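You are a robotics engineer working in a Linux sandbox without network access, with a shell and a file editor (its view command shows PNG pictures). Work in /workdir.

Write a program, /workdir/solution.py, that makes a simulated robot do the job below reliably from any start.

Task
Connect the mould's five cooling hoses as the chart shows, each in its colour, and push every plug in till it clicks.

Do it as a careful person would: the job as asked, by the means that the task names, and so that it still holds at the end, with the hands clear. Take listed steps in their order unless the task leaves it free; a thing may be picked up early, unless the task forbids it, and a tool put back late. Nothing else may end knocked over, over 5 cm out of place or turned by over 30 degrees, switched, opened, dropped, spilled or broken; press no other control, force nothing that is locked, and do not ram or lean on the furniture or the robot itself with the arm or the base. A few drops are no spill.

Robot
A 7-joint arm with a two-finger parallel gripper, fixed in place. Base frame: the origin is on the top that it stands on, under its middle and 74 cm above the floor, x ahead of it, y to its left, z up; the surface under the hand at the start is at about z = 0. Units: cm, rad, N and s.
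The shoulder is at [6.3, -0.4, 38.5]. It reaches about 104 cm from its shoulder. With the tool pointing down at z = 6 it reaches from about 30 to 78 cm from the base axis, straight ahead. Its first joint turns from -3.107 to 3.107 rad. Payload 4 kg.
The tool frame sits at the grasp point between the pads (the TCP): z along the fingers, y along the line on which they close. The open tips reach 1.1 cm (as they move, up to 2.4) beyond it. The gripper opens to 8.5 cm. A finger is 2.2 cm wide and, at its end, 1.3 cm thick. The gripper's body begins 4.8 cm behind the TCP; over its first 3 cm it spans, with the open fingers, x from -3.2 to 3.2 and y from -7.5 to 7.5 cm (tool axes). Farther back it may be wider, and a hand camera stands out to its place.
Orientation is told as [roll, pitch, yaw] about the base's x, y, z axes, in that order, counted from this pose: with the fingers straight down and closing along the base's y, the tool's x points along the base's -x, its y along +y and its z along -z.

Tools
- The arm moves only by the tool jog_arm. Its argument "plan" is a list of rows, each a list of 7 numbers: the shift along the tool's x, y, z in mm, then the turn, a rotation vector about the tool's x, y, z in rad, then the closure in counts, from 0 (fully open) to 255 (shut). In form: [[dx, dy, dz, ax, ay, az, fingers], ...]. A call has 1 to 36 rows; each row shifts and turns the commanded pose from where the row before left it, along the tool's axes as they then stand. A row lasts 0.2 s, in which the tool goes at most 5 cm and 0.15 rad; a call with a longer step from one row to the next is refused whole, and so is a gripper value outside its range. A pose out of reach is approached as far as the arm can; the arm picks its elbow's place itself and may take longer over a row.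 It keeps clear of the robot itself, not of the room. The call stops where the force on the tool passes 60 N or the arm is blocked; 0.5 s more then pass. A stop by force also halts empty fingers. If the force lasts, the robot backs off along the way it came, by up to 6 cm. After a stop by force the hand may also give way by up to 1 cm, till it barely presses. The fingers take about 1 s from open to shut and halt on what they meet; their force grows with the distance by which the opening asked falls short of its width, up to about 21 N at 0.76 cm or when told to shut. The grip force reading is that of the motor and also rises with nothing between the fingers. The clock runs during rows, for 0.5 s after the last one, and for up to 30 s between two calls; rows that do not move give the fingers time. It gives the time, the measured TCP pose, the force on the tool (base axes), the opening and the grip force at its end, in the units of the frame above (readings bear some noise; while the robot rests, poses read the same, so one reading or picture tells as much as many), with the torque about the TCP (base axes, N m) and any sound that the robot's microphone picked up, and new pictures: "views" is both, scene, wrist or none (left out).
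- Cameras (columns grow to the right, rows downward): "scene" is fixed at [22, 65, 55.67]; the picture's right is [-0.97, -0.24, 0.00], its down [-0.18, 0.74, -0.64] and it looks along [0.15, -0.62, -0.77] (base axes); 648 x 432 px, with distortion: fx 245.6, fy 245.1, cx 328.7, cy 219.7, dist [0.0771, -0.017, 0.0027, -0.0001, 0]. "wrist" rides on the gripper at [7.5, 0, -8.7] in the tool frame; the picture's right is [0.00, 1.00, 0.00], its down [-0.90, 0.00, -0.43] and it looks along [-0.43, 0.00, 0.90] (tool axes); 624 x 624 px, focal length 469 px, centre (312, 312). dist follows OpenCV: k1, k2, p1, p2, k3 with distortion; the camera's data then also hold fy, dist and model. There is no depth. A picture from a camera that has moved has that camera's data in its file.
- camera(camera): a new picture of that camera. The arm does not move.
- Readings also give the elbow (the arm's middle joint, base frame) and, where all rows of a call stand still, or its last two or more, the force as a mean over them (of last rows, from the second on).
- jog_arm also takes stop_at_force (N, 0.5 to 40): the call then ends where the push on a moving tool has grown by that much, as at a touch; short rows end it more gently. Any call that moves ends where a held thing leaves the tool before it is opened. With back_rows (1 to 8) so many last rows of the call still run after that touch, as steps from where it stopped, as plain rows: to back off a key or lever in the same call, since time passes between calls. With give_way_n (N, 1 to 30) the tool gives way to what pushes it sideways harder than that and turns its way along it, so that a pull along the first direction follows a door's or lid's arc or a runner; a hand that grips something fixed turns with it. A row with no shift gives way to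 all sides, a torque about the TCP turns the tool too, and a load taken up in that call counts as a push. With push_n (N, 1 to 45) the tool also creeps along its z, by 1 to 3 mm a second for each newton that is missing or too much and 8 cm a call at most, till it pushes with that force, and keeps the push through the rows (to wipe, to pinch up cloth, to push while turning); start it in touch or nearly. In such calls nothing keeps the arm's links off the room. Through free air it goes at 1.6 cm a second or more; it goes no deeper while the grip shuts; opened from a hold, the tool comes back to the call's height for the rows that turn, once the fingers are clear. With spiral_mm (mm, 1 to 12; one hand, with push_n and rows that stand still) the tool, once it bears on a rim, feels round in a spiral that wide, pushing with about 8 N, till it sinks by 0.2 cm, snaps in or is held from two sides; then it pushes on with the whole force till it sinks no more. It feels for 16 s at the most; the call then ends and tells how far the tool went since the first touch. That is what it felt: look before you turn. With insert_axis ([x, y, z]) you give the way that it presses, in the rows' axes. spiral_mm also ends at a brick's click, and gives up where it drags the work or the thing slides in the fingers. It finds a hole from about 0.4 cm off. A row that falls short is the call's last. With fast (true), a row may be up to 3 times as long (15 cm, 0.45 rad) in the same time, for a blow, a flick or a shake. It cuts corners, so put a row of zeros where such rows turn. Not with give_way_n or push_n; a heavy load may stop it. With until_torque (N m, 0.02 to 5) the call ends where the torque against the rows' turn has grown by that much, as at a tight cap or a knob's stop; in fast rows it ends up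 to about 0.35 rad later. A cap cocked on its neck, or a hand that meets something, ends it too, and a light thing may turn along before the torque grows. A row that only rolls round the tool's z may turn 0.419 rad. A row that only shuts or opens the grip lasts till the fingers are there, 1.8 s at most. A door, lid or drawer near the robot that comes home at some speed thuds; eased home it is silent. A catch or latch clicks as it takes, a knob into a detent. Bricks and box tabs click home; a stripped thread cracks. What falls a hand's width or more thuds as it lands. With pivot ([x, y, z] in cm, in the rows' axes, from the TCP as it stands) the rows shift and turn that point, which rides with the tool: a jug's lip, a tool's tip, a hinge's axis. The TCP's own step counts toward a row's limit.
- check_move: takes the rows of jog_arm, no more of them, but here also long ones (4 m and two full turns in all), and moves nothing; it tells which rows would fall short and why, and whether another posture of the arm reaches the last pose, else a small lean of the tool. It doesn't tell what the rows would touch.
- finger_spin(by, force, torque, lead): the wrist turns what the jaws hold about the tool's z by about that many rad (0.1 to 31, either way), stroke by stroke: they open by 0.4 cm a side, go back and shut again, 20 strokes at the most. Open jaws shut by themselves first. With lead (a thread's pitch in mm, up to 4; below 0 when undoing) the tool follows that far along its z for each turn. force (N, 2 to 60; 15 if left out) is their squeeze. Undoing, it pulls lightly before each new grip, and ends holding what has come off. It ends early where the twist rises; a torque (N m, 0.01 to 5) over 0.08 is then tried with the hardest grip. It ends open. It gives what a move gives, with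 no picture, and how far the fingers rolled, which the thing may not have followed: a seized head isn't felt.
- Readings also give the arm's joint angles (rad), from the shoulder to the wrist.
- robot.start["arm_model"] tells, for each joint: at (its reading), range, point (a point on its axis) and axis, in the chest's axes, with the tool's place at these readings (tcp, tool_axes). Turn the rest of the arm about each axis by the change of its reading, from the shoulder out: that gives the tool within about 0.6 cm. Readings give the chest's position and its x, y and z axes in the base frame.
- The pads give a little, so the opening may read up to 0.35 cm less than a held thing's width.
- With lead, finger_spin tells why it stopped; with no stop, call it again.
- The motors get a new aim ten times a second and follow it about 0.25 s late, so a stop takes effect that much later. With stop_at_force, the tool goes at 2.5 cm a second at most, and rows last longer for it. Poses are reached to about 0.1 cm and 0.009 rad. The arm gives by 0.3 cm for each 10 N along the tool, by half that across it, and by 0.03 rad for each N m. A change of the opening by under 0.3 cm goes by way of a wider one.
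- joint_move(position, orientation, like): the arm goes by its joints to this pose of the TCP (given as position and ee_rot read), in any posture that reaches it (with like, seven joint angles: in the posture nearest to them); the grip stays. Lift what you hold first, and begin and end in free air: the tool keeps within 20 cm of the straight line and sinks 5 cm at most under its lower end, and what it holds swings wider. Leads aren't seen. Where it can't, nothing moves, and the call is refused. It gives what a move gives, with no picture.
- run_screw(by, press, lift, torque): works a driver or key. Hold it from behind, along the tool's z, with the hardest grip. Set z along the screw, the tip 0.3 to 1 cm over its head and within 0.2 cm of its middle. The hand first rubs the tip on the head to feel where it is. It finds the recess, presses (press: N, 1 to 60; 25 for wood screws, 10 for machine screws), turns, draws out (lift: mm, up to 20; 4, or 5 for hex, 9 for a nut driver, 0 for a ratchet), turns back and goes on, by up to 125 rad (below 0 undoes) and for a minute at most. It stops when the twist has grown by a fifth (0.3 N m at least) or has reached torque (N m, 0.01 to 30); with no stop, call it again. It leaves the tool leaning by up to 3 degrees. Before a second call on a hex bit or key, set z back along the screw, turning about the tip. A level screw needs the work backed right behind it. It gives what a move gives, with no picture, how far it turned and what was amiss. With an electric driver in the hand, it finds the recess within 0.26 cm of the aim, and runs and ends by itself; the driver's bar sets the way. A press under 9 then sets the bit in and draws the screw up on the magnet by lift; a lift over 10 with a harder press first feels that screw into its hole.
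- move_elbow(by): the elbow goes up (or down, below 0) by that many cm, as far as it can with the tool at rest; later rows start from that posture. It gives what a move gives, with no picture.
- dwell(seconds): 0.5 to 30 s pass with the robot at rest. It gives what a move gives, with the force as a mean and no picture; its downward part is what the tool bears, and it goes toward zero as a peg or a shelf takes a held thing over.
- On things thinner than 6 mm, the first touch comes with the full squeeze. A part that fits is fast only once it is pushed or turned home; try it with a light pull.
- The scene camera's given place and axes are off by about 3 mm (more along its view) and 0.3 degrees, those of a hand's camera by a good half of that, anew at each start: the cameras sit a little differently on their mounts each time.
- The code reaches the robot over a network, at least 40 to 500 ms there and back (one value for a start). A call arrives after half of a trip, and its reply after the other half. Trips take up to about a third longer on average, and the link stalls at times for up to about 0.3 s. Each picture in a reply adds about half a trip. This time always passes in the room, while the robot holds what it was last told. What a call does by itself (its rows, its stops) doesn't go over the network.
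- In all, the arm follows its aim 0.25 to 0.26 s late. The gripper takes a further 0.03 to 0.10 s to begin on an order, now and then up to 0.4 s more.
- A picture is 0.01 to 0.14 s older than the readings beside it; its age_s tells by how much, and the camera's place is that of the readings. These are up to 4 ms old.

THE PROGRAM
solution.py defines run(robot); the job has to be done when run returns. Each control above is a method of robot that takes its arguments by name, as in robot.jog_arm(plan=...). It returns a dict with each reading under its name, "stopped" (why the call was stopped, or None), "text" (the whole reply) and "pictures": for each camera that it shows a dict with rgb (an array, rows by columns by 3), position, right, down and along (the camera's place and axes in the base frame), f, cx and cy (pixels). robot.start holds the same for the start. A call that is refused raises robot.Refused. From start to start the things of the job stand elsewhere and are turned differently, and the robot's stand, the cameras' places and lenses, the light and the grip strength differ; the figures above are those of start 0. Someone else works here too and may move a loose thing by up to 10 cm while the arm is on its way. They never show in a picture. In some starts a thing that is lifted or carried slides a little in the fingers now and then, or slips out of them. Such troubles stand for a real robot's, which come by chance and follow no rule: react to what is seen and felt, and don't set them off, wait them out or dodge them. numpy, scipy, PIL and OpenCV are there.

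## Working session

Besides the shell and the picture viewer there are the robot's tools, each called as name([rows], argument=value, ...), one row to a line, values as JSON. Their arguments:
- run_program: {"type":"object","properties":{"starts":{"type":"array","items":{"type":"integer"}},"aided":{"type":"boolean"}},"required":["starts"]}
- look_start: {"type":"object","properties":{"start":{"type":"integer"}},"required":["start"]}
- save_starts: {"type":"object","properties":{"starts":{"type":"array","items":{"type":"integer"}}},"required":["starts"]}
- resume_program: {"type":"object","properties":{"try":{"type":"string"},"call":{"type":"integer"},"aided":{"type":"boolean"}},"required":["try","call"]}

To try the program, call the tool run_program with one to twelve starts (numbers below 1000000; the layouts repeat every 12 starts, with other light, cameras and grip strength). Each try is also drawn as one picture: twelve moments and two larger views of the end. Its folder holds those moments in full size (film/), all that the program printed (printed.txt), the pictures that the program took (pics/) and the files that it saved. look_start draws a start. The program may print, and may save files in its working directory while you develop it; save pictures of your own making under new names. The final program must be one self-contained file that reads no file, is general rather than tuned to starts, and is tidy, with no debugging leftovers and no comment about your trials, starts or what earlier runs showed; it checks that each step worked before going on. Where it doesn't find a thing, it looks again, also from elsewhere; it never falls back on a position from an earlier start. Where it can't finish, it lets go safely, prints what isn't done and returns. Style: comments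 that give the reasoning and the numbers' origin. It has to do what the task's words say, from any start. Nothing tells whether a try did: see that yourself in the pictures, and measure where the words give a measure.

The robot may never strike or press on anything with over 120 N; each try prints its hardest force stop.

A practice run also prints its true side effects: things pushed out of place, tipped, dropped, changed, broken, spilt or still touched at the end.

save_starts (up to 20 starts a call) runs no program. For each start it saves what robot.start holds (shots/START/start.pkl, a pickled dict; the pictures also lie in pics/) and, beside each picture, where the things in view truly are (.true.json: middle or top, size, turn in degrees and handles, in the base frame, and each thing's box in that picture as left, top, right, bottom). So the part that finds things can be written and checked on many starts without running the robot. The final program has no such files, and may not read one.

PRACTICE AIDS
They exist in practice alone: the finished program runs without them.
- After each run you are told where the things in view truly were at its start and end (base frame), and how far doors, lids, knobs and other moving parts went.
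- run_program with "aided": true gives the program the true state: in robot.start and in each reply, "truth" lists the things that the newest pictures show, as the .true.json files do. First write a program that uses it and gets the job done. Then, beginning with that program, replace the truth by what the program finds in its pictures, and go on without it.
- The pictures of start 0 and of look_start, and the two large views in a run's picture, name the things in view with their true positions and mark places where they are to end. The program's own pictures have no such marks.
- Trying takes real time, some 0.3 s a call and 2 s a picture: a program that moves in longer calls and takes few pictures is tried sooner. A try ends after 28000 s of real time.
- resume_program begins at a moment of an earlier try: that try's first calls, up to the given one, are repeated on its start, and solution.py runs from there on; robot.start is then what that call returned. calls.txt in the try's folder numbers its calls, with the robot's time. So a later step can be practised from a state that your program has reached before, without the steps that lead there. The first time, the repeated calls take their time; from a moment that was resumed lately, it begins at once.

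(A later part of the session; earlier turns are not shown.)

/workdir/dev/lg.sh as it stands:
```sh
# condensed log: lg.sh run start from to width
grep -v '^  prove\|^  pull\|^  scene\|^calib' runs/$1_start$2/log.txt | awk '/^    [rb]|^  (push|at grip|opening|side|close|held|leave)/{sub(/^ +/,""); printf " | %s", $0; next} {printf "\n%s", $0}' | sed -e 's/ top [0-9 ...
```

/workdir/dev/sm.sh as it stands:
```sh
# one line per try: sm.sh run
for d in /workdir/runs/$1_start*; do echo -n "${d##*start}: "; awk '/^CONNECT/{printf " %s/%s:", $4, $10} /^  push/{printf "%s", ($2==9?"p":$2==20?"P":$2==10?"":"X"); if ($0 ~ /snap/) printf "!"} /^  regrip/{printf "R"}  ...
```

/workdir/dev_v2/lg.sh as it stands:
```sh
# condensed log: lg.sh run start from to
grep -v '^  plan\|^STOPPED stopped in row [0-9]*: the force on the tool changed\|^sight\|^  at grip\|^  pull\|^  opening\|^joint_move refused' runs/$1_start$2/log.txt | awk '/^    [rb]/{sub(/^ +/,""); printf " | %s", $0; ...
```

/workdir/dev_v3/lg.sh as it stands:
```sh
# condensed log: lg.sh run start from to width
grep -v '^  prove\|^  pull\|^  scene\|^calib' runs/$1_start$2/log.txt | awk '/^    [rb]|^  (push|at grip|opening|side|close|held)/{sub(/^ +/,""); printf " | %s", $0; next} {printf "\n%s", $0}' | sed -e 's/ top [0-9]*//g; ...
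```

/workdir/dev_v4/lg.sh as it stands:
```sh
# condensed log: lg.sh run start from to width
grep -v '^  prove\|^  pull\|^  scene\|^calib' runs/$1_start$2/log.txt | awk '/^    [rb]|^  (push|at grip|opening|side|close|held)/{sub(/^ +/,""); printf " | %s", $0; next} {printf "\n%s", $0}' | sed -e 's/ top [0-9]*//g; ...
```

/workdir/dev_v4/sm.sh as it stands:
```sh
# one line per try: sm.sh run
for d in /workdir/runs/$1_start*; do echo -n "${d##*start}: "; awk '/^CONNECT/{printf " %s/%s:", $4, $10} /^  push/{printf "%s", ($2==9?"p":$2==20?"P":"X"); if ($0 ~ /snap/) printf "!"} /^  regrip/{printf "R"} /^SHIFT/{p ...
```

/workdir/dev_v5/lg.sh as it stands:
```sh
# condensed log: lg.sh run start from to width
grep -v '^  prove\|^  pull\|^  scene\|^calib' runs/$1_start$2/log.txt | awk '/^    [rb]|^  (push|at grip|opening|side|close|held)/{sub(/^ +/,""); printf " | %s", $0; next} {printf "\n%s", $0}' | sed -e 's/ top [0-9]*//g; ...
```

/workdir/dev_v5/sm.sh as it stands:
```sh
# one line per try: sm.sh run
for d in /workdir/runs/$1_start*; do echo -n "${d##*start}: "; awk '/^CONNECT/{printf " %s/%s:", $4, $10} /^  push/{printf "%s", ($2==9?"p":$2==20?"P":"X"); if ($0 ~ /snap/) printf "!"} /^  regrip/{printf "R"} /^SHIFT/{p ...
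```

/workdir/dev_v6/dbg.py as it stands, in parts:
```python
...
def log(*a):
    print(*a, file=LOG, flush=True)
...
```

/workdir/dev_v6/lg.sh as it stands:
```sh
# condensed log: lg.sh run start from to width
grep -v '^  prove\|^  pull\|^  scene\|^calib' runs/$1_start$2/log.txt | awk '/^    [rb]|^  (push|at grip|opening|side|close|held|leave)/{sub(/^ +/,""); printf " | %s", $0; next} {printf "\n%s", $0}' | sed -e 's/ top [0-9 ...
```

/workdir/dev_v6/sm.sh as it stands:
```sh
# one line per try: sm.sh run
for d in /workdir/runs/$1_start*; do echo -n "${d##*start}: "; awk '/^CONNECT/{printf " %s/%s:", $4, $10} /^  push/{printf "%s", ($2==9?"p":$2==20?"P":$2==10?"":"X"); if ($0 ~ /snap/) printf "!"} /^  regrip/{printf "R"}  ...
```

run_program(starts=[60,61,62,63,64,65,66,67,68,69,70,71])

```text
start 60: the program ran to its end; ended at 1367 s after 541 calls; force stops 0; side effects: none; picture: runs/036_start60/film.png
truly, at the start (base frame, cm): blue hose middle [38.4, 35.4, 0.8]; hose plug middle [61.6, 36.7, 0.8], turned 137.0 degrees; hose plug middle [16.4, 28.3, 1.5], turned -86.0 degrees; red hose middle [34.2, 33.9, 0.5]; hose plug middle [61.7, 32.8, 0.8], turned 160.0 degrees; hose plug middle [6.9, 36.7, 0.8], turned 174.0 degrees; blue hose middle [31.4, 28.6, 0.5]; hose plug middle [54.9, 28.8, 0.8], turned 7.0 degrees; hose plug middle [7.9, 28.9, 0.8], turned -7.0 degrees; black hose middle [36.4, 19.0, 0.5]; hose plug middle [51.9, 18.6, 0.8], turned 5.0 degrees; hose plug middle [20.9, 20.1, 0.8], turned -5.0 degrees; red hose middle [40.8, 21.1, 0.5]; hose plug middle [68.2, 17.8, 0.8], turned 143.0 degrees; hose plug middle [13.5, 24.3, 0.8], turned 180.0 degrees; hose chart middle [62.0, -6.5, 13.3], turned 178.0 degrees
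truly, at the end (base frame, cm): blue hose middle [38.4, 7.9, 21.8]; hose plug middle [50.5, 8.2, 11.6], turned -120.0 degrees; hose plug middle [27.8, 8.2, 9.1], turned 35.0 degrees; red hose middle [32.6, 9.0, 24.0]; hose plug middle [44.5, 8.2, 11.6], turned -105.0 degrees; hose plug middle [22.2, 8.2, 9.1], turned -30.0 degrees; blue hose middle [35.5, 12.4, 22.3]; hose plug middle [44.5, 13.8, 11.6], turned -105.0 degrees; hose plug middle [27.8, 13.8, 9.1], turned 95.0 degrees; black hose middle [52.9, 14.2, 20.0]; hose plug middle [50.5, 13.8, 11.6], turned 78.0 degrees; hose plug middle [55.5, 13.8, 11.6], turned 15.0 degrees; red hose middle [38.5, 11.8, 22.2]; hose plug middle [55.5, 8.2, 11.6], turned -90.0 degrees; hose plug middle [22.2, 13.8, 9.1], turned 36.0 degrees

start 61: the program ran to its end; ended at 1488 s after 661 calls; force stops 0; side effects: none; picture: runs/036_start61/film.png
truly, at the start (base frame, cm): blue hose middle [23.8, 63.5, 0.5]; hose plug middle [42.3, 77.8, 0.8], turned -151.0 degrees; hose plug middle [5.2, 49.3, 0.8], turned -151.0 degrees; red hose middle [15.7, 47.2, 1.0]; hose plug middle [25.4, 72.5, 1.0], turned -101.0 degrees; hose plug middle [0.8, 24.4, 0.8], turned 46.0 degrees; blue hose middle [19.8, 58.1, 0.8]; hose plug middle [32.3, 78.0, 0.8], turned 38.0 degrees; hose plug middle [6.1, 39.2, 0.8], turned 47.0 degrees; black hose middle [26.1, 48.1, 0.5]; hose plug middle [36.1, 60.0, 0.8], turned 113.0 degrees; hose plug middle [15.9, 36.4, 0.8], turned 47.0 degrees; red hose middle [21.1, 48.5, 0.7]; hose plug middle [41.6, 66.7, 0.8], turned 47.0 degrees; hose plug middle [-0.9, 32.0, 0.8], turned 39.0 degrees; hose chart middle [63.1, 45.4, 13.3], turned -122.0 degrees
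truly, at the end (base frame, cm): blue hose middle [32.3, 36.7, 21.9]; hose plug middle [40.6, 45.0, 11.6], turned -115.0 degrees; hose plug middle [24.5, 29.0, 9.1], turned -89.0 degrees; red hose middle [30.2, 38.2, 22.3]; hose plug middle [44.1, 48.6, 11.6], turned -105.0 degrees; hose plug middle [16.6, 29.0, 9.1], turned 75.0 degrees; blue hose middle [26.7, 38.2, 22.3]; hose plug middle [20.5, 32.9, 9.1], turned -29.0 degrees; hose plug middle [32.3, 44.8, 11.6], turned -179.0 degrees; black hose middle [38.6, 50.9, 20.1]; hose plug middle [36.6, 49.0, 11.6], turned -39.0 degrees; hose plug middle [40.2, 52.5, 11.6], turned -176.0 degrees; red hose middle [29.4, 31.9, 23.9]; hose plug middle [36.3, 40.8, 11.6], turned 69.0 degrees; hose plug middle [20.5, 25.0, 9.1], turned 150.0 degrees

start 62: the program ran to its end; ended at 1271 s after 553 calls; force stops 0; side effects: none; picture: runs/036_start62/film.png
truly, at the start (base frame, cm): blue hose middle [52.5, 45.8, 0.5]; hose plug middle [76.0, 46.8, 0.8], turned 178.0 degrees; hose plug middle [29.0, 45.2, 0.8], turned -167.0 degrees; red hose middle [56.5, 37.5, 0.5]; hose plug middle [83.6, 32.7, 0.8], turned 67.0 degrees; hose plug middle [29.3, 40.2, 0.8], turned 21.0 degrees; blue hose middle [45.4, 34.9, 0.7]; hose plug middle [68.5, 38.9, 0.8], turned -175.0 degrees; hose plug middle [22.3, 31.1, 0.8], turned -14.0 degrees; black hose middle [47.2, 29.4, 0.5]; hose plug middle [62.7, 29.3, 0.8], turned 0.0 degrees; hose plug middle [31.7, 29.4, 0.8], turned 1.0 degrees; red hose middle [55.9, 32.5, 0.7]; hose plug middle [83.3, 30.8, 0.8], turned 80.0 degrees; hose plug middle [28.7, 36.1, 0.8], turned 169.0 degrees
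truly, at the end (base frame, cm): blue hose middle [49.0, 17.6, 21.8]; hose plug middle [60.5, 18.2, 11.6], turned -25.0 degrees; hose plug middle [37.8, 18.2, 9.1], turned 120.0 degrees; red hose middle [48.5, 20.5, 22.3]; hose plug middle [65.5, 18.2, 11.6], turned -136.0 degrees; hose plug middle [32.2, 23.8, 9.1], turned -135.0 degrees; blue hose middle [45.7, 24.5, 22.4]; hose plug middle [54.5, 23.8, 11.6], turned 89.0 degrees; hose plug middle [37.8, 23.9, 9.1], turned -83.0 degrees; black hose middle [63.0, 24.3, 20.0]; hose plug middle [60.5, 23.8, 11.6], turned 70.0 degrees; hose plug middle [65.5, 23.8, 11.6], turned 15.0 degrees; red hose middle [43.6, 19.4, 23.9]; hose plug middle [32.2, 18.2, 9.1], turned -30.0 degrees; hose plug middle [54.5, 18.2, 11.6], turned 120.0 degrees

start 63: the program ran to its end; ended at 1208 s after 545 calls; force stops 0; side effects: none; picture: runs/036_start63/film.png
truly, at the start (base frame, cm): blue hose middle [28.1, 44.4, 0.5]; hose plug middle [44.6, 61.1, 0.8], turned -139.0 degrees; hose plug middle [11.3, 27.9, 0.8], turned -124.0 degrees; red hose middle [39.0, 48.7, 0.5]; hose plug middle [59.1, 67.5, 0.8], turned -151.0 degrees; hose plug middle [18.6, 30.2, 0.8], turned -135.0 degrees; blue hose middle [38.0, 29.4, 0.5]; hose plug middle [55.4, 45.2, 0.8], turned 58.0 degrees; hose plug middle [20.3, 13.9, 0.8], turned -87.0 degrees; black hose middle [46.3, 38.2, 1.0]; hose plug middle [54.8, 51.1, 0.8], turned 50.0 degrees; hose plug middle [36.4, 26.3, 0.9], turned -132.0 degrees; red hose middle [45.4, 43.7, 0.5]; hose plug middle [63.8, 64.1, 0.8], turned 123.0 degrees; hose plug middle [26.4, 23.8, 0.8], turned 61.0 degrees
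truly, at the end (base frame, cm): blue hose middle [50.2, 25.0, 21.7]; hose plug middle [58.2, 34.4, 11.6], turned -60.0 degrees; hose plug middle [42.1, 18.4, 9.1], turned 33.0 degrees; red hose middle [45.9, 22.0, 24.0]; hose plug middle [38.2, 14.4, 9.1], turned 75.0 degrees; hose plug middle [54.0, 30.2, 11.6], turned -179.0 degrees; blue hose middle [46.6, 26.9, 21.7]; hose plug middle [50.0, 34.1, 11.6], turned -37.0 degrees; hose plug middle [38.2, 22.3, 9.1], turned 150.0 degrees; black hose middle [56.1, 40.5, 20.1]; hose plug middle [54.2, 38.4, 11.6], turned 15.0 degrees; hose plug middle [57.8, 41.9, 11.6], turned 167.0 degrees; red hose middle [48.4, 26.4, 22.3]; hose plug middle [61.7, 38.0, 11.6], turned -45.0 degrees; hose plug middle [34.2, 18.4, 9.1], turned 78.0 degrees

start 64: the program ran to its end; ended at 1275 s after 558 calls; force stops 0; side effects: none; picture: runs/036_start64/film.png
truly, at the start (base frame, cm): blue hose middle [19.0, 61.3, 0.5]; hose plug middle [35.5, 78.1, 0.8], turned -139.0 degrees; hose plug middle [2.3, 44.8, 0.8], turned -124.0 degrees; red hose middle [16.8, 53.9, 0.5]; hose plug middle [36.1, 73.5, 0.8], turned -146.0 degrees; hose plug middle [-2.8, 34.6, 0.8], turned -133.0 degrees; blue hose middle [29.4, 55.4, 0.8]; hose plug middle [48.2, 69.3, 0.8], turned 42.0 degrees; hose plug middle [9.8, 42.5, 0.8], turned 39.0 degrees; black hose middle [30.0, 52.9, 0.5]; hose plug middle [38.7, 65.7, 0.8], turned 61.0 degrees; hose plug middle [20.1, 40.9, 0.8], turned 46.0 degrees; red hose middle [26.9, 54.0, 0.5]; hose plug middle [45.1, 74.6, 0.8], turned 55.0 degrees; hose plug middle [8.5, 33.7, 0.8], turned 34.0 degrees; hose chart middle [62.1, 40.9, 13.3], turned -149.0 degrees
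truly, at the end (base frame, cm): blue hose middle [35.8, 40.4, 21.7]; hose plug middle [44.1, 48.6, 11.6], turned 74.0 degrees; hose plug middle [28.0, 32.6, 9.1], turned 137.0 degrees; red hose middle [32.4, 35.8, 24.0]; hose plug middle [39.8, 44.3, 11.6], turned 14.0 degrees; hose plug middle [24.1, 28.6, 9.1], turned 166.0 degrees; blue hose middle [29.7, 41.7, 22.3]; hose plug middle [35.8, 48.3, 11.6], turned -179.0 degrees; hose plug middle [24.1, 36.5, 9.1], turned 136.0 degrees; black hose middle [42.0, 54.6, 20.1]; hose plug middle [40.1, 52.6, 11.6], turned 24.0 degrees; hose plug middle [43.7, 56.0, 11.6], turned 122.0 degrees; red hose middle [34.5, 41.6, 22.2]; hose plug middle [47.5, 52.2, 11.6], turned 30.0 degrees; hose plug middle [20.1, 32.5, 9.1], turned 156.0 degrees
Looking again: the plug didn't click in socket 6.

start 65: the program ran to its end; ended at 1472 s after 597 calls; force stops 0; side effects: none; picture: runs/036_start65/film.png
truly, at the start (base frame, cm): blue hose middle [26.7, 48.5, 0.5]; hose plug middle [43.1, 65.3, 0.8], turned -139.0 degrees; hose plug middle [10.0, 32.0, 0.8], turned -124.0 degrees; red hose middle [35.0, 39.4, 1.0]; hose plug middle [49.5, 62.7, 0.8], turned 52.0 degrees; hose plug middle [18.7, 17.4, 0.8], turned 48.0 degrees; blue hose middle [40.5, 42.3, 0.7]; hose plug middle [59.3, 56.1, 0.8], turned 87.0 degrees; hose plug middle [19.3, 32.6, 0.8], turned 18.0 degrees; black hose middle [41.0, 39.2, 1.0]; hose plug middle [51.2, 51.0, 0.8], turned 142.0 degrees; hose plug middle [30.8, 27.6, 0.8], turned -44.0 degrees; red hose middle [37.4, 41.2, 0.5]; hose plug middle [56.3, 61.0, 0.8], turned 87.0 degrees; hose plug middle [16.1, 23.9, 0.8], turned 28.0 degrees
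truly, at the end (base frame, cm): blue hose middle [43.1, 25.5, 21.8]; hose plug middle [51.1, 34.4, 11.6], turned -61.0 degrees; hose plug middle [35.1, 18.4, 9.1], turned 99.0 degrees; red hose middle [37.9, 22.8, 23.9]; hose plug middle [46.9, 30.2, 11.6], turned -61.0 degrees; hose plug middle [31.1, 14.5, 9.1], turned -44.0 degrees; blue hose middle [36.7, 27.8, 22.5]; hose plug middle [42.9, 34.2, 11.6], turned -126.0 degrees; hose plug middle [31.1, 22.3, 9.1], turned -104.0 degrees; black hose middle [48.7, 40.5, 20.0]; hose plug middle [47.2, 38.4, 11.6], turned 123.0 degrees; hose plug middle [50.8, 41.9, 11.6], turned 60.0 degrees; red hose middle [40.9, 27.3, 22.3]; hose plug middle [54.7, 38.0, 11.6], turned -120.0 degrees; hose plug middle [27.2, 18.4, 9.1], turned 121.0 degrees

start 66: the program ran to its end; ended at 1384 s after 571 calls; force stops 0; side effects: none; picture: runs/036_start66/film.png
truly, at the start (base frame, cm): blue hose middle [13.8, 48.6, 0.5]; hose plug middle [29.7, 65.9, 0.8], turned -137.0 degrees; hose plug middle [-2.4, 31.5, 0.8], turned -121.0 degrees; red hose middle [12.8, 43.4, 0.5]; hose plug middle [31.9, 63.2, 0.8], turned -150.0 degrees; hose plug middle [-6.7, 24.0, 0.8], turned -132.0 degrees; blue hose middle [17.0, 42.4, 0.5]; hose plug middle [33.5, 59.2, 0.8], turned 62.0 degrees; hose plug middle [0.2, 25.9, 0.8], turned -117.0 degrees; black hose middle [22.4, 41.2, 1.0]; hose plug middle [34.7, 50.4, 0.8], turned 37.0 degrees; hose plug middle [8.4, 34.7, 1.4], turned 137.0 degrees; red hose middle [24.8, 44.4, 0.5]; hose plug middle [42.5, 65.4, 0.8], turned -163.0 degrees; hose plug middle [7.0, 23.4, 0.8], turned -116.0 degrees
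truly, at the end (base frame, cm): blue hose middle [32.1, 29.9, 21.7]; hose plug middle [40.5, 38.0, 11.6], turned 72.0 degrees; hose plug middle [24.5, 21.9, 9.1], turned 148.0 degrees; red hose middle [27.2, 26.5, 23.9]; hose plug middle [36.3, 33.7, 11.6], turned -79.0 degrees; hose plug middle [20.5, 18.0, 9.1], turned -45.0 degrees; blue hose middle [26.0, 31.0, 22.4]; hose plug middle [32.3, 37.7, 11.6], turned -60.0 degrees; hose plug middle [20.5, 25.9, 9.1], turned 104.0 degrees; black hose middle [37.8, 43.9, 20.0]; hose plug middle [36.5, 42.0, 11.6], turned 166.0 degrees; hose plug middle [40.1, 45.4, 11.6], turned 2.0 degrees; red hose middle [30.3, 31.1, 22.4]; hose plug middle [44.1, 41.5, 11.6], turned -121.0 degrees; hose plug middle [16.5, 21.9, 9.1], turned 113.0 degrees

start 67: the program ran to its end; ended at 1437 s after 620 calls; force stops 0; side effects: none; picture: runs/036_start67/film.png
truly, at the start (base frame, cm): blue hose middle [23.2, 64.5, 0.5]; hose plug middle [40.4, 80.6, 0.8], turned -142.0 degrees; hose plug middle [5.8, 48.7, 0.8], turned -122.0 degrees; red hose middle [18.6, 47.5, 0.9]; hose plug middle [41.6, 61.4, 1.1], turned 170.0 degrees; hose plug middle [0.0, 27.7, 0.8], turned -42.0 degrees; blue hose middle [20.5, 51.3, 0.8]; hose plug middle [37.6, 67.2, 0.8], turned 64.0 degrees; hose plug middle [1.5, 37.7, 0.8], turned 61.0 degrees; black hose middle [26.5, 47.5, 0.5]; hose plug middle [37.0, 58.8, 0.8], turned -89.0 degrees; hose plug middle [15.7, 36.3, 0.8], turned 46.0 degrees; red hose middle [23.8, 47.9, 0.5]; hose plug middle [41.3, 69.2, 0.8], turned 93.0 degrees; hose plug middle [6.0, 26.9, 0.8], turned 11.0 degrees
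truly, at the end (base frame, cm): blue hose middle [36.5, 39.9, 21.7]; hose plug middle [44.1, 48.6, 11.6], turned 21.0 degrees; hose plug middle [28.0, 32.5, 9.1], turned 166.0 degrees; red hose middle [34.1, 41.4, 22.3]; hose plug middle [47.5, 52.2, 11.6], turned -91.0 degrees; hose plug middle [20.1, 32.5, 9.1], turned -84.0 degrees; blue hose middle [30.1, 41.8, 22.4]; hose plug middle [35.9, 48.3, 11.6], turned 20.0 degrees; hose plug middle [24.1, 36.5, 9.1], turned 136.0 degrees; black hose middle [41.9, 54.5, 20.1]; hose plug middle [40.0, 52.6, 11.6], turned 20.0 degrees; hose plug middle [43.7, 56.0, 11.6], turned 122.0 degrees; red hose middle [32.2, 35.9, 24.1]; hose plug middle [39.8, 44.4, 11.6], turned -46.0 degrees; hose plug middle [24.0, 28.6, 9.1], turned -129.0 degrees

start 68: the program ran to its end; ended at 1228 s after 534 calls; force stops 0; side effects: none; picture: runs/036_start68/film.png
truly, at the start (base frame, cm): blue hose middle [53.8, -23.5, 0.5]; hose plug middle [69.5, -40.8, 0.8], turned 123.0 degrees; hose plug middle [39.9, -4.7, 0.8], turned 125.0 degrees; red hose middle [42.0, -13.3, 0.7]; hose plug middle [64.9, -27.7, 0.8], turned 157.0 degrees; hose plug middle [23.5, 6.6, 0.8], turned -157.0 degrees; blue hose middle [36.6, -13.9, 0.5]; hose plug middle [54.4, -29.4, 0.8], turned 134.0 degrees; hose plug middle [19.1, 1.8, 0.8], turned 151.0 degrees; black hose middle [36.9, -22.7, 0.9]; hose plug middle [46.1, -35.2, 0.8], turned -59.0 degrees; hose plug middle [26.9, -10.9, 0.9], turned 133.0 degrees; red hose middle [36.7, -21.1, 0.5]; hose plug middle [57.4, -38.8, 0.8], turned 119.0 degrees; hose plug middle [14.6, -4.9, 0.8], turned 173.0 degrees
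truly, at the end (base frame, cm): blue hose middle [29.3, -32.3, 21.8]; hose plug middle [38.0, -40.5, 11.6], turned -165.0 degrees; hose plug middle [22.0, -24.4, 9.1], turned 41.0 degrees; red hose middle [24.7, -28.1, 24.0]; hose plug middle [33.7, -36.3, 11.6], turned -165.0 degrees; hose plug middle [17.9, -20.5, 9.1], turned -29.0 degrees; blue hose middle [31.2, -26.5, 22.4]; hose plug middle [37.7, -32.3, 11.6], turned -69.0 degrees; hose plug middle [25.9, -20.5, 9.1], turned 46.0 degrees; black hose middle [44.1, -38.3, 20.1]; hose plug middle [42.0, -36.5, 11.6], turned -165.0 degrees; hose plug middle [45.5, -40.1, 11.6], turned 150.0 degrees; red hose middle [31.4, -30.6, 22.2]; hose plug middle [41.5, -44.1, 11.6], turned -15.0 degrees; hose plug middle [21.9, -16.6, 9.1], turned 45.0 degrees

start 69: the program ran to its end; ended at 1519 s after 694 calls; force stops 0; side effects: none; picture: runs/036_start69/film.png
truly, at the start (base frame, cm): blue hose middle [61.3, -32.3, 0.5]; hose plug middle [79.1, -47.7, 0.8], turned 134.0 degrees; hose plug middle [43.8, -16.6, 0.8], turned 151.0 degrees; red hose middle [46.8, -21.4, 0.5]; hose plug middle [65.6, -41.4, 0.8], turned 118.0 degrees; hose plug middle [28.4, -1.0, 0.8], turned 136.0 degrees; blue hose middle [41.9, -30.3, 0.5]; hose plug middle [61.5, -43.2, 0.8], turned 142.0 degrees; hose plug middle [22.4, -17.1, 0.8], turned 159.0 degrees; black hose middle [48.2, -43.7, 0.5]; hose plug middle [39.1, -31.1, 0.8], turned -59.0 degrees; red hose middle [48.6, -30.6, 0.5]; hose plug middle [69.6, -48.4, 0.8], turned 125.0 degrees; hose plug middle [28.0, -12.4, 0.8], turned 142.0 degrees
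truly, at the end (base frame, cm): blue hose middle [35.9, -36.5, 22.3]; hose plug middle [29.4, -31.1, 9.1], turned -100.0 degrees; hose plug middle [41.2, -42.9, 11.6], turned 75.0 degrees; red hose middle [34.8, -40.6, 22.2]; hose plug middle [45.1, -54.6, 11.6], turned -134.0 degrees; hose plug middle [25.5, -27.1, 9.1], turned -15.0 degrees; blue hose middle [33.1, -43.1, 21.8]; hose plug middle [41.5, -51.1, 11.6], turned -74.0 degrees; black hose middle [53.2, -52.5, 9.7]; hose plug middle [57.9, -56.0, 0.9], turned -138.0 degrees; hose plug middle [49.0, -50.7, 11.7], turned 89.0 degrees; red hose middle [29.0, -38.9, 24.0]; hose plug middle [37.3, -46.9, 11.6], turned -15.0 degrees; hose plug middle [21.5, -31.1, 9.1], turned 46.0 degrees; hose chart middle [31.5, -72.8, 13.3], turned 138.0 degrees
Looking again: the hose is caught.
Looking again: the hose is caught.
Looking again: the arm stopped: stopped in row 3: the arm was blocked.
Looking again: the hose is caught.
Looking again: a black hose is trapped.
Looking again: a black hose is trapped.
Giving up: a black hose is trapped.
Not done: the black hose from 4 to 1.

start 70: the program ran to its end; ended at 1110 s after 508 calls; force stops 0; side effects: none; picture: runs/036_start70/film.png
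truly, at the start (base frame, cm): blue hose middle [61.9, 25.0, 0.5]; hose plug middle [85.4, 25.2, 0.8], turned 176.0 degrees; hose plug middle [38.4, 25.2, 0.8], turned -169.0 degrees; red hose middle [43.7, 22.2, 0.5]; hose plug middle [71.2, 21.9, 0.8], turned 166.0 degrees; hose plug middle [16.2, 23.1, 0.8], turned -179.0 degrees; blue hose middle [47.0, 18.0, 0.5]; hose plug middle [70.5, 18.2, 0.8], turned 176.0 degrees; hose plug middle [23.5, 18.2, 0.8], turned -170.0 degrees; black hose middle [59.5, 13.1, 0.5]; hose plug middle [74.9, 14.7, 0.8], turned 9.0 degrees; hose plug middle [44.0, 12.4, 0.8], turned -2.0 degrees; red hose middle [49.5, 11.2, 0.5]; hose plug middle [76.9, 12.8, 0.8], turned 166.0 degrees; hose plug middle [22.0, 11.1, 0.8], turned 176.0 degrees
truly, at the end (base frame, cm): blue hose middle [46.2, 4.6, 22.3]; hose plug middle [37.8, 3.8, 9.1], turned -62.0 degrees; hose plug middle [54.5, 3.8, 11.6], turned 121.0 degrees; red hose middle [43.0, -2.2, 24.0]; hose plug middle [54.5, -1.9, 11.6], turned 32.0 degrees; hose plug middle [32.2, -1.8, 9.1], turned 90.0 degrees; blue hose middle [48.5, -2.2, 21.8]; hose plug middle [60.5, -1.8, 11.6], turned -105.0 degrees; hose plug middle [37.8, -1.8, 9.1], turned 65.0 degrees; black hose middle [63.3, 3.9, 20.1]; hose plug middle [65.5, 3.7, 11.6], turned -54.0 degrees; hose plug middle [60.5, 3.9, 11.6], turned 124.0 degrees; red hose middle [48.7, 0.9, 22.3]; hose plug middle [65.5, -1.7, 11.6], turned -32.0 degrees; hose plug middle [32.2, 3.8, 9.1], turned 105.0 degrees

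start 71: the program ran to its end; ended at 1206 s after 564 calls; force stops 0; side effects: none; picture: runs/036_start71/film.png
truly, at the start (base frame, cm): blue hose middle [56.6, -10.0, 0.5]; hose plug middle [33.0, -10.0, 0.8], turned -4.0 degrees; hose plug middle [80.1, -10.4, 0.8], turned 10.0 degrees; red hose middle [52.4, 3.2, 0.5]; hose plug middle [24.9, 3.4, 0.8], turned -25.0 degrees; hose plug middle [79.8, 3.8, 0.8], turned -3.0 degrees; blue hose middle [46.1, 7.3, 5.9]; hose plug middle [60.5, -7.6, 0.9], turned 57.0 degrees; black hose middle [53.4, 6.4, 0.5]; hose plug middle [37.9, 7.1, 0.8], turned 179.0 degrees; hose plug middle [68.9, 5.5, 0.8], turned 176.0 degrees; red hose middle [45.3, -1.2, 0.5]; hose plug middle [18.6, -6.8, 0.8], turned 2.0 degrees; hose plug middle [72.6, 0.2, 0.8], turned 4.0 degrees
truly, at the end (base frame, cm): blue hose middle [56.2, 17.5, 21.7]; hose plug middle [44.5, 16.8, 11.6], turned 156.0 degrees; hose plug middle [67.2, 16.8, 9.1], turned -75.0 degrees; red hose middle [62.5, 16.8, 24.0]; hose plug middle [50.5, 16.8, 11.6], turned 74.0 degrees; hose plug middle [72.8, 16.8, 9.1], turned -150.0 degrees; blue hose middle [59.4, 10.5, 22.4]; hose plug middle [50.5, 11.2, 11.6], turned -106.0 degrees; hose plug middle [67.2, 11.1, 9.1], turned 51.0 degrees; black hose middle [41.7, 11.3, 20.2]; hose plug middle [39.5, 11.1, 11.6], turned 120.0 degrees; hose plug middle [44.5, 11.2, 11.6], turned -74.0 degrees; red hose middle [56.3, 14.1, 22.2]; hose plug middle [39.5, 16.8, 11.6], turned -150.0 degrees; hose plug middle [72.8, 11.2, 9.1], turned -91.0 degrees
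Looking again: the plug has slid in the fingers.
```

```bash
cd /workdir; cp -r dev dev_v7; sh dev/sm.sh 036; grep -A26 '^CONNECT blue . 6' runs/036_start64/log.txt | cut -c1-170 | head -40; cat runs/036_start64/printed.txt | head
```

```text
60:  3/45:pP! B/45:pP! 5/45:pP! shift-red D/45:pP! 2/12:pP! C/35:pP! 6/45:pP! A/45:pP! shift-black 1/45:pP! 4/45:pP!
61:  D/45:pP! 5/25:pP! shift-blue(H) shift-blue(H) B/45:pP! shift-blue 3/45:pP! shift-red(H) 2/45:pP! C/45:pP! A/45:pP! 6/35:pP! shift-black 1/55:pP<S>XRPX! 4/45:pP!
62:  B/45:pP! 3/45:pP! 5/45:pP! shift-red D/45:pP! shift-red(H) C/45:pP! 2/35:pP! 6/55:pP! A/45:pP! shift-black 1/45:pP! 4/45:pP!
63:  3/45:pP! B/45:pP! 5/45:pP! shift-red D/35:pP! 2/45:pP! C/25:pP! shift-blue(H) A/45:pP! 6/45:ppP! 1/0:pP! 4/45:pP!
64:  D/45:pP! 5/45:pP! B/45:pP! 3/35:pP! shift-red(H) C/45:pP! 2/25:pP! A/45:pP! 6/45:ppppppPXR(T)<HB> 6/45:pP! 1/35:pP! 4/45:pP!
65:  3/45:pP! B/25:pP! 5/45:pP! shift-red D/35:pP! shift-red(H) 2/45:pP! C/45:pP! shift-blue(H) A/45:pP! 6/25:pP! shift-black 1/45:pP! 4/45:pP!
66:  5/45:pP! shift-red D/45:pP! B/45:pP! 3/35:pP! shift-red(H) 2/45:pP! C/35:pP! 6/45:pP! A/45:pP! shift-black 1/45:pP! 4/45:pP!
67:  B/45:pP! shift-blue 3/45:pP! shift-red(H) D/45:pP! 5/45:pP! shift-red(H) C/45:pP! shift-red 2/25:pP! A/45:pP! 6/45:pP! shift-black 1/45:pP! 4/45:pP!
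68:  5/45:pP! D/45:pP! 3/45:pP! B/35:pP! shift-red(H) C/35:pP! 2/45:pP! A/45:pP! 6/45:pP! 1/45:pP! 4/45:pP!
69:  B/25:pP! 3/35:pP! D/45:pP! 5/35:pP! 2/45:pP! C/25:pP! 6/45:pP! A/45:pP! shift-black(T) 1/0:pP! shift-black(T) shift-black<S>(T) shift-black(T)(T)(T)
70:  3/45:pP! B/45:pP! D/45:ppP! 5/45:pppP! C/35:pP! shift-red 2/35:pPXRP! 6/45:pP! A/45:pP! 1/55:pP! 4/45:pP!
71:  shift-blue(H) B/45:pP! 3/45:(T) 3/45:pP! 5/25:pP! D/35:pP! C/45:pP! 2/45:pP! 6/45:pP! A/45:pP! shift-black 4/45:pP! 1/45:pP!
CONNECT blue 1 6 price 2.1 risk 0.8 lean 45
  close score 0.94 moved [0.07 0.02 0.07] [-0.  0.  0.] 
  at grip [ 0.25 -0.09 -0.27] None
  opening 1.47
  side 90 fall -180
  held score 0.78 moved [-0.55  0.03  0.6 ] [-0.    0.04 -0.  ] 
  push 9 [ 0.23 -0.25 -0.04]  True
  push 9 [ 0.42 -0.56 -0.05]  True
  push 9 [ 0.07 -0.18 -0.06]  True
  push 9 [ 0.17 -0.42 -0.04]  True
  push 9 [ 0.48 -0.28 -0.06]  True
  push 9 [-0.26  0.14 -1.03]  False
  push 20 [-0.32  0.26 -1.39]  True
  push 32 [-0.45  0.82 -1.94]  False
  regrip 2.03
TROUBLE the plug didn't click in socket 6
  scene 17 t 957
  leave [-4.99  7.21 18.88] [-9.14  3.14 31.98] True
HELD BACK
  scene 18 t 970
  leave [-13.45  15.59  20.83] [-10.98   6.93  40.75] False
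survey 10 4 views t 1012 cpu 111
    red 0.37 5 D top 31
    red 0.29 2 C top 28
    blue 0.35 3 B top 27
    blue 0.23 A [-2 11  2] 0.71 top 21
    black 0.28 [ 9 13  1] 0.83 [-22  10   1] 0.70 top 1
--
CONNECT blue 1 6 price 1.6 risk 0.0 lean 45
  close score 0.94 moved [0.1  0.03 0.03] [ 0.02 -0.   -0.02] 
  at grip [ 0.02 -0.01 -0.03] None
  opening 1.48
  side 90 fall -180
  held score 0.76 moved [0.14 0.02 0.11] [ 0.    0.01 -0.  ] 
  push 9 [ 0.07 -0.11 -0.86]  False
  push 20 [ 0.09 -0.1  -1.51] snap True
  pull [ 0.08 -0.09 -1.51]  stopped in row 6: the force on the tool changed by as much as was asked; the commanded pose now lies on the row's line, as far along as the to
  push 10 [ 0.09 -0.1  -1.51]  True
  scene 19 t 1060
  leave [-8.39 12.59 27.1 ] [-4.02 -3.87 41.41] False
Looking again: the plug didn't click in socket 6.
```

```bash
cd /workdir; sh dev/lg.sh 036 69 1 100 420 | tail -n +19 | sed 's/| red[^|]*//g; s/| blue[^|]*//g'
```

```text
CONNECT blue 1 A price 0.9 risk 0.0 lean 45 | close score 0.93 moved [0.1 0.04 0.07] [0.03 0.02 -0.03] | at grip [0.09 0.04 -0.05] None | opening 1.44 | side 90 fall 0 | held score 0.89 moved [-0.01 -0.02 0.15] [0. 0.01 -0. ] | push 9 [-0.05 -0.08 -0.83] False | push 20 [-0.05 -0.06 -1.42] snap True | push 10 [-0.05 -0.05 -1.43] True | leave [-29.3 16.61 16.99] [-31.52 25.13 37.22] False
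survey 10 4 views t 836 | black 0.37 [15 5 1] 0.67 [-15 10 1] 0.69
 shift black price 0.6 2.0 turn 8 rise 5 [-12.23 9.65 2.72] -> [-23.43 17.77 3.03]
SHIFT black | at grip [-0.01 -0. 0.02] None | opening 0.6
TROUBLE the hose is caught | leave [-14.5 11.91 10.41] [-16.94 20.67 30.58] False
survey 11 4 views t 902 | black 0.33 [15 5 1] 0.68 [-15 10 1] 0.76
CONNECT black 1 1 price 6.7 risk 4.1 lean 0 | close score 0.83 moved [0.12 0.01 -0.03] [-0. -0.01 0. ] | at grip [-0.01 -0.05 0.03] None | opening 1.46 | side 120 fall 52 | held score 0.52 moved [-0.07 0.02 0. ] [-0. -0.04 -0.01] | push 9 [-0.06 -0.22 -0.61] False | push 20 [-0.07 -0.21 -1.25] snap True | push 10 [-0.07 -0.2 -1.25] True | leave [-8.33 12.96 13.57] [-10.62 21.61 33.78] False
survey 12 4 views t 1022 | black 0.51 1 [15 5 1] 0.65
survey 13 6 views t 1042 | black 0.52 1 [15 5 1] 0.63
survey 14 8 views t 1051 | black 0.50 shown 0.88 1 [15 5 1] 0.68
 shift black price 0.0 2.5 turn 2 rise 9 [11.56 5.02 11.82] -> [11.89 7.21 18.73]
SHIFT black | at grip [-0.01 -0.01 0.04] None | opening 0.56
TROUBLE the hose is caught | leave [10.03 10.97 17.44] [7.73 19.68 37.49] False
survey 15 4 views t 1113 | black 0.47 1 [16 5 1] 0.68
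survey 16 6 views t 1128 | black 0.48 1 [16 5 1] 0.67
survey 17 8 views t 1137 | black 0.47 1 [16 5 1] 0.69
 shift black price 0.1 3.1 turn 15 rise 4 [11.1 4.14 14.95] -> [9.2 5.82 20.45]
SHIFT black | at grip [-0.04 0.02 0.05] None | opening 0.59
STOPPED STOP3 
TROUBLE the arm stopped: STOP3 | leave [9.37 10.13 20.52] [7.01 18.71 40.6 ] False
survey 18 7 views t 1215 | black 0.52 shown 0.82 1 [15 5 1] 0.70
survey 19 9 views t 1234 | black 0.53 1 [15 5 1] 0.66
survey 20 11 views t 1243 | black 0.56 shown 0.82 1 [15 5 1] 0.68
 shift black price 0.0 3.5 turn 3 rise 4 [10.29 3.15 16.66] -> [7.53 5.62 20.65]
SHIFT black | at grip [-0.01 0.04 -0.02] None | opening 0.6
TROUBLE the hose is caught | leave [8.55 9.02 22.16] [6.18 17.85 42.3 ] False
survey 21 7 views t 1312 | black 0.80 shown 0.06 1 [-4 -13 14] 0.00
survey 22 9 views t 1329 | black 0.55 1 [15 5 1] 0.69
survey 23 11 views t 1341 | black 0.71 1 [15 5 1] 0.69
TROUBLE a black hose is trapped
survey 24 7 views t 1382 | black 0.47 1 [15 5 1] 0.63
survey 25 9 views t 1404 | black 0.48 1 [15 5 1] 0.60
survey 26 11 views t 1418 | black 0.51 shown 0.82 1 [15 5 1] 0.62
TROUBLE a black hose is trapped
survey 27 7 views t 1464 | black 0.53 shown 0.82 1 [15 5 1] 0.63
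survey 28 9 views t 1491 | black 0.49 shown 0.82 1 [15 5 1] 0.62
survey 29 11 views t 1505 | black 0.52 shown 0.82 1 [15 5 1] 0.63
GIVING UP a black hose is trapped
END ['1', '2', '3', '5', '6', 'A', 'B', 'C', 'D']
```

```bash
cd /workdir; cat > dev/t28.py <<'EOF'
import glob, re, sys, numpy as np
rows = []
for d in sorted(sum((glob.glob('/workdir/runs/%03d_start*' % int(r)) for r in sys.argv[1:]), [])):
    cur = None
    for l in open(d + '/log.txt'):
        V = [np.array(x.split(), float) for x in re.findall(r'\[([-\d. e]*?)\]', l)]
        if l.startswith('CONNECT'): cur = dict(d=d[-12:], name=l.split()[3], col=l.split()[1], lean=np.radians(float(l.split()[-1])), seq=''); rows.append(cur)
        elif l.startswith(('SHIFT', 'survey')): cur = None
        elif cur is None: continue
        elif l.startswith('  at grip'): cur['grip'] = V[0]
        elif l.startswith('  opening'): cur['op'] = float(l.split()[1])
        elif l.startswith('  held'): cur['mv'] = V[0]; cur['ax'] = V[1]; cur['sc'] = float(l.split()[2])
        elif l.startswith('  push'): cur['seq'] += {'9': 'p', '20': 'P', '32': 'X', '10': ''}[l.split()[1]] + '!' * ('snap' in l)
        elif l.startswith('  regrip'): cur['seq'] += 'R'
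        elif l.startswith('TROUBLE'): cur['seq'] += ' T:' + l[8:].strip()
print(len(rows), 'connects')
for r in rows:
    if 'mv' in r:
        c, s = np.cos(r['lean']), np.sin(r['lean']); al, ac = r['mv'] @ [c, 0, s], r['mv'] @ [-s, 0, c]
        if abs(ac) > 0.25 or abs(al) > 0.5 or re.search('X|T|pppp', r['seq']): print(r['d'], r['col'], r['name'], 'lean %.0f' % np.degrees(r['lean']), 'grip', r['grip'], r['op'], 'along %.2f across %.2f' % (al, ac), r['ax'], r['sc'], r['seq'])
    else: print(r['d'], r['col'], r['name'], r.get('grip'), r.get('op'), r['seq'])
EOF
python3 dev/t28.py 29 31 34 35 36
```

```text
595 connects
/029_start24 blue A None None  T:the plug lies too tight
/029_start25 red 2 None None  T:the plug lies too tight
/029_start25 red 2 lean 25 grip [ 0.1  -0.11 -0.03] 1.51 along 0.07 across -0.13 [ 0.    0.01 -0.  ] 0.93 pppPX!
/029_start26 red D None None  T:the plug lies too tight
/029_start26 blue 6 None None  T:the plug lies too tight
/029_start26 black 1 lean 45 grip [-0.03 -0.03  0.04] 1.46 along 0.01 across 0.23 [ 0. -0. -0.] 0.55 ppppP!
/029_start27 blue A lean 35 grip [-0.02  0.04  0.05] 1.47 along 0.02 across -0.08 [ 0.04 -0.01 -0.07] 0.93 pPX!
/029_start29 red C None None  T:the plug lies too tight
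/029_start29 blue 6 lean 25 grip [ 0.01  0.01 -0.03] 1.6 along 0.01 across 0.02 [ 0.01  0.   -0.02] 0.94 pppPX!
/029_start30 blue B None None  T:the plug isn't where it was
/029_start30 red C None None  T:the plug lies too tight
/029_start30 blue A None None  T:the plug lies too tight
/029_start31 black 1 lean 45 grip [ 0.07 -0.02 -0.03] 1.4 along 0.25 across 0.13 [ 0.   -0.02 -0.  ] 0.47 pppPXRPX!
/029_start32 red C lean 25 grip [-0.03  0.02 -0.02] 1.48 along 0.15 across -0.07 [ 0.03 -0.   -0.08] 0.81 pppppP!
/029_start33 blue 6 lean 45 grip [-0.01  0.01 -0.06] 1.5 along 0.18 across 0.35 [ 0.  0. -0.] 0.74 pP!
/029_start33 black 1 lean 0 grip [ 0.01  0.03 -0.02] 1.47 along 1.74 across 0.06 [-0.    0.01 -0.02] 0.01  T:the plug has slipped out of the fingers
/029_start33 black 1 [-0.01  0.04 -0.07] 1.49  T:the hose is caught
/029_start34 red 2 lean 45 grip [-0.01  0.05 -0.01] 1.48 along 0.13 across 0.33 [ 0.  0. -0.] 0.76 pP!
/031_start36 blue B lean 35 grip [ 0.03 -0.04 -0.05] 1.5 along 0.03 across -0.27 [ 0.04  0.01 -0.07] 0.93 pppP!
/031_start36 blue A None None  T:the plug lies too tight
/031_start37 black 1 lean 55 grip [-0.01 -0.09 -0.03] 1.5 along 0.66 across 1.11 [-0.01 -0.02  0.  ] 0.48  T:the plug has slid in the fingers
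/031_start39 blue A lean 35 grip [0.02 0.03 0.11] 1.49 along 0.06 across -0.14 [ 0.05 -0.   -0.08] 0.81 pPX!
/031_start40 black 1 lean 12 grip [-0.01 -0.    0.03] 1.49 along -0.03 across 0.01 [ 0.    0.   -0.02] 0.62 pppPX!
/031_start41 blue A [ 0.08  0.05 -0.04] 0.0  T:the fingers didn't close on what they were to take
/031_start42 black 4 lean 45 grip [ 0.03  0.02 -0.05] 1.43 along 0.18 across 0.38 [ 0.   -0.01 -0.  ] 0.54 ppppP!
/031_start46 red 5 lean 45 grip [-0.16  0.03 -0.03] 1.48 along -0.09 across 0.11 [ 0.    0.01 -0.  ] 0.79 ppppppp T:the plug didn't find socket 5
/031_start46 red 5 lean 45 grip [-0.01 -0.05 -0.01] 1.49 along -0.04 across 0.12 [ 0.    0.01 -0.  ] 0.81 ppppppp T:the plug didn't find socket 5
/031_start46 red 2 lean 45 grip [0.01 0.06 0.04] 1.51 along -0.02 across 0.02 [ 0.  0. -0.] 0.8 ppppppp T:the plug didn't find socket 2
/031_start47 blue 3 lean 45 grip [-0.1  -0.02 -0.05] 1.47 along 1.45 across -0.02 [-0.   -0.01  0.  ] 0.78  T:the plug has slid in the fingers
/031_start47 red D lean 45 grip [-0.05 -0.   -0.01] 1.45 along 0.22 across 0.29 [ 0.05 -0.01 -0.05] 0.92 pP!
/034_start11 red 2 lean 35 grip [-0.04  0.02 -0.  ] 1.47 along 0.00 across 0.00 [ 0.01  0.   -0.01] 0.93 pppppP!
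/034_start17 red D lean 35 grip [ 0.11 -0.01 -0.02] 1.48 along 0.01 across -0.21 [ 0.04  0.   -0.06] 0.94 pPX!
s/034_start2 blue 3 lean 35 grip [-0.08  0.05  0.05] 1.45 along 0.07 across -0.35 [ 0.    0.02 -0.  ] 0.63 pP!
/034_start26 red D [-0.29 -0.19 -2.22] None  T:something is in the fingers' way
/034_start26 blue 6 lean 35 grip [ 0.   -0.07 -0.02] 1.48 along 0.08 across 0.02 [ 0.01  0.01 -0.01] 0.79 pP! T:the plug isn't locked in socket 6
/034_start26 black 4 lean 45 grip [ 0.03 -0.01  0.05] 1.49 along 0.08 across 0.37 [ 0.    0.01 -0.  ] 0.49 pP!
/034_start35 black 1 lean 45 grip [-0.04 -0.02  0.05] 1.5 along 0.08 across 0.27 [ 0.    0.02 -0.  ] 0.5 pP!
/036_start60 blue B lean 45 grip [-0.06  0.05  0.01] 1.42 along 0.30 across 0.27 [ 0.08 -0.   -0.09] 0.91 pP!
/036_start61 black 1 lean 55 grip [ 0.01 -0.01 -0.07] 1.43 along 0.51 across 0.49 [ 0.02 -0.01 -0.01] 0.56 pPXRPX!
/036_start63 blue B lean 45 grip [-0.   -0.01 -0.03] 1.43 along -0.14 across 0.27 [ 0.1   0.01 -0.11] 0.94 pP!
/036_start64 blue 6 lean 45 grip [ 0.25 -0.09 -0.27] 1.47 along 0.04 across 0.81 [-0.    0.04 -0.  ] 0.78 ppppppPXR T:the plug didn't click in socket 6
/036_start70 red 2 lean 35 grip [0.01 0.01 0.09] 1.48 along 0.18 across -0.09 [ 0.03  0.   -0.05] 0.84 pPXRP!
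/036_start71 blue 3 lean 45 grip [ 0.02  0.02 -0.04] 1.46 along 0.62 across -0.13 [ 0.14 -0.02 -0.17] 0.89  T:the plug has slid in the fingers
/036_start71 blue 3 lean 45 grip [ 0.05 -0.04 -0.03] 1.49 along 0.13 across 0.33 [-0. -0.  0.] 0.79 pP!
```

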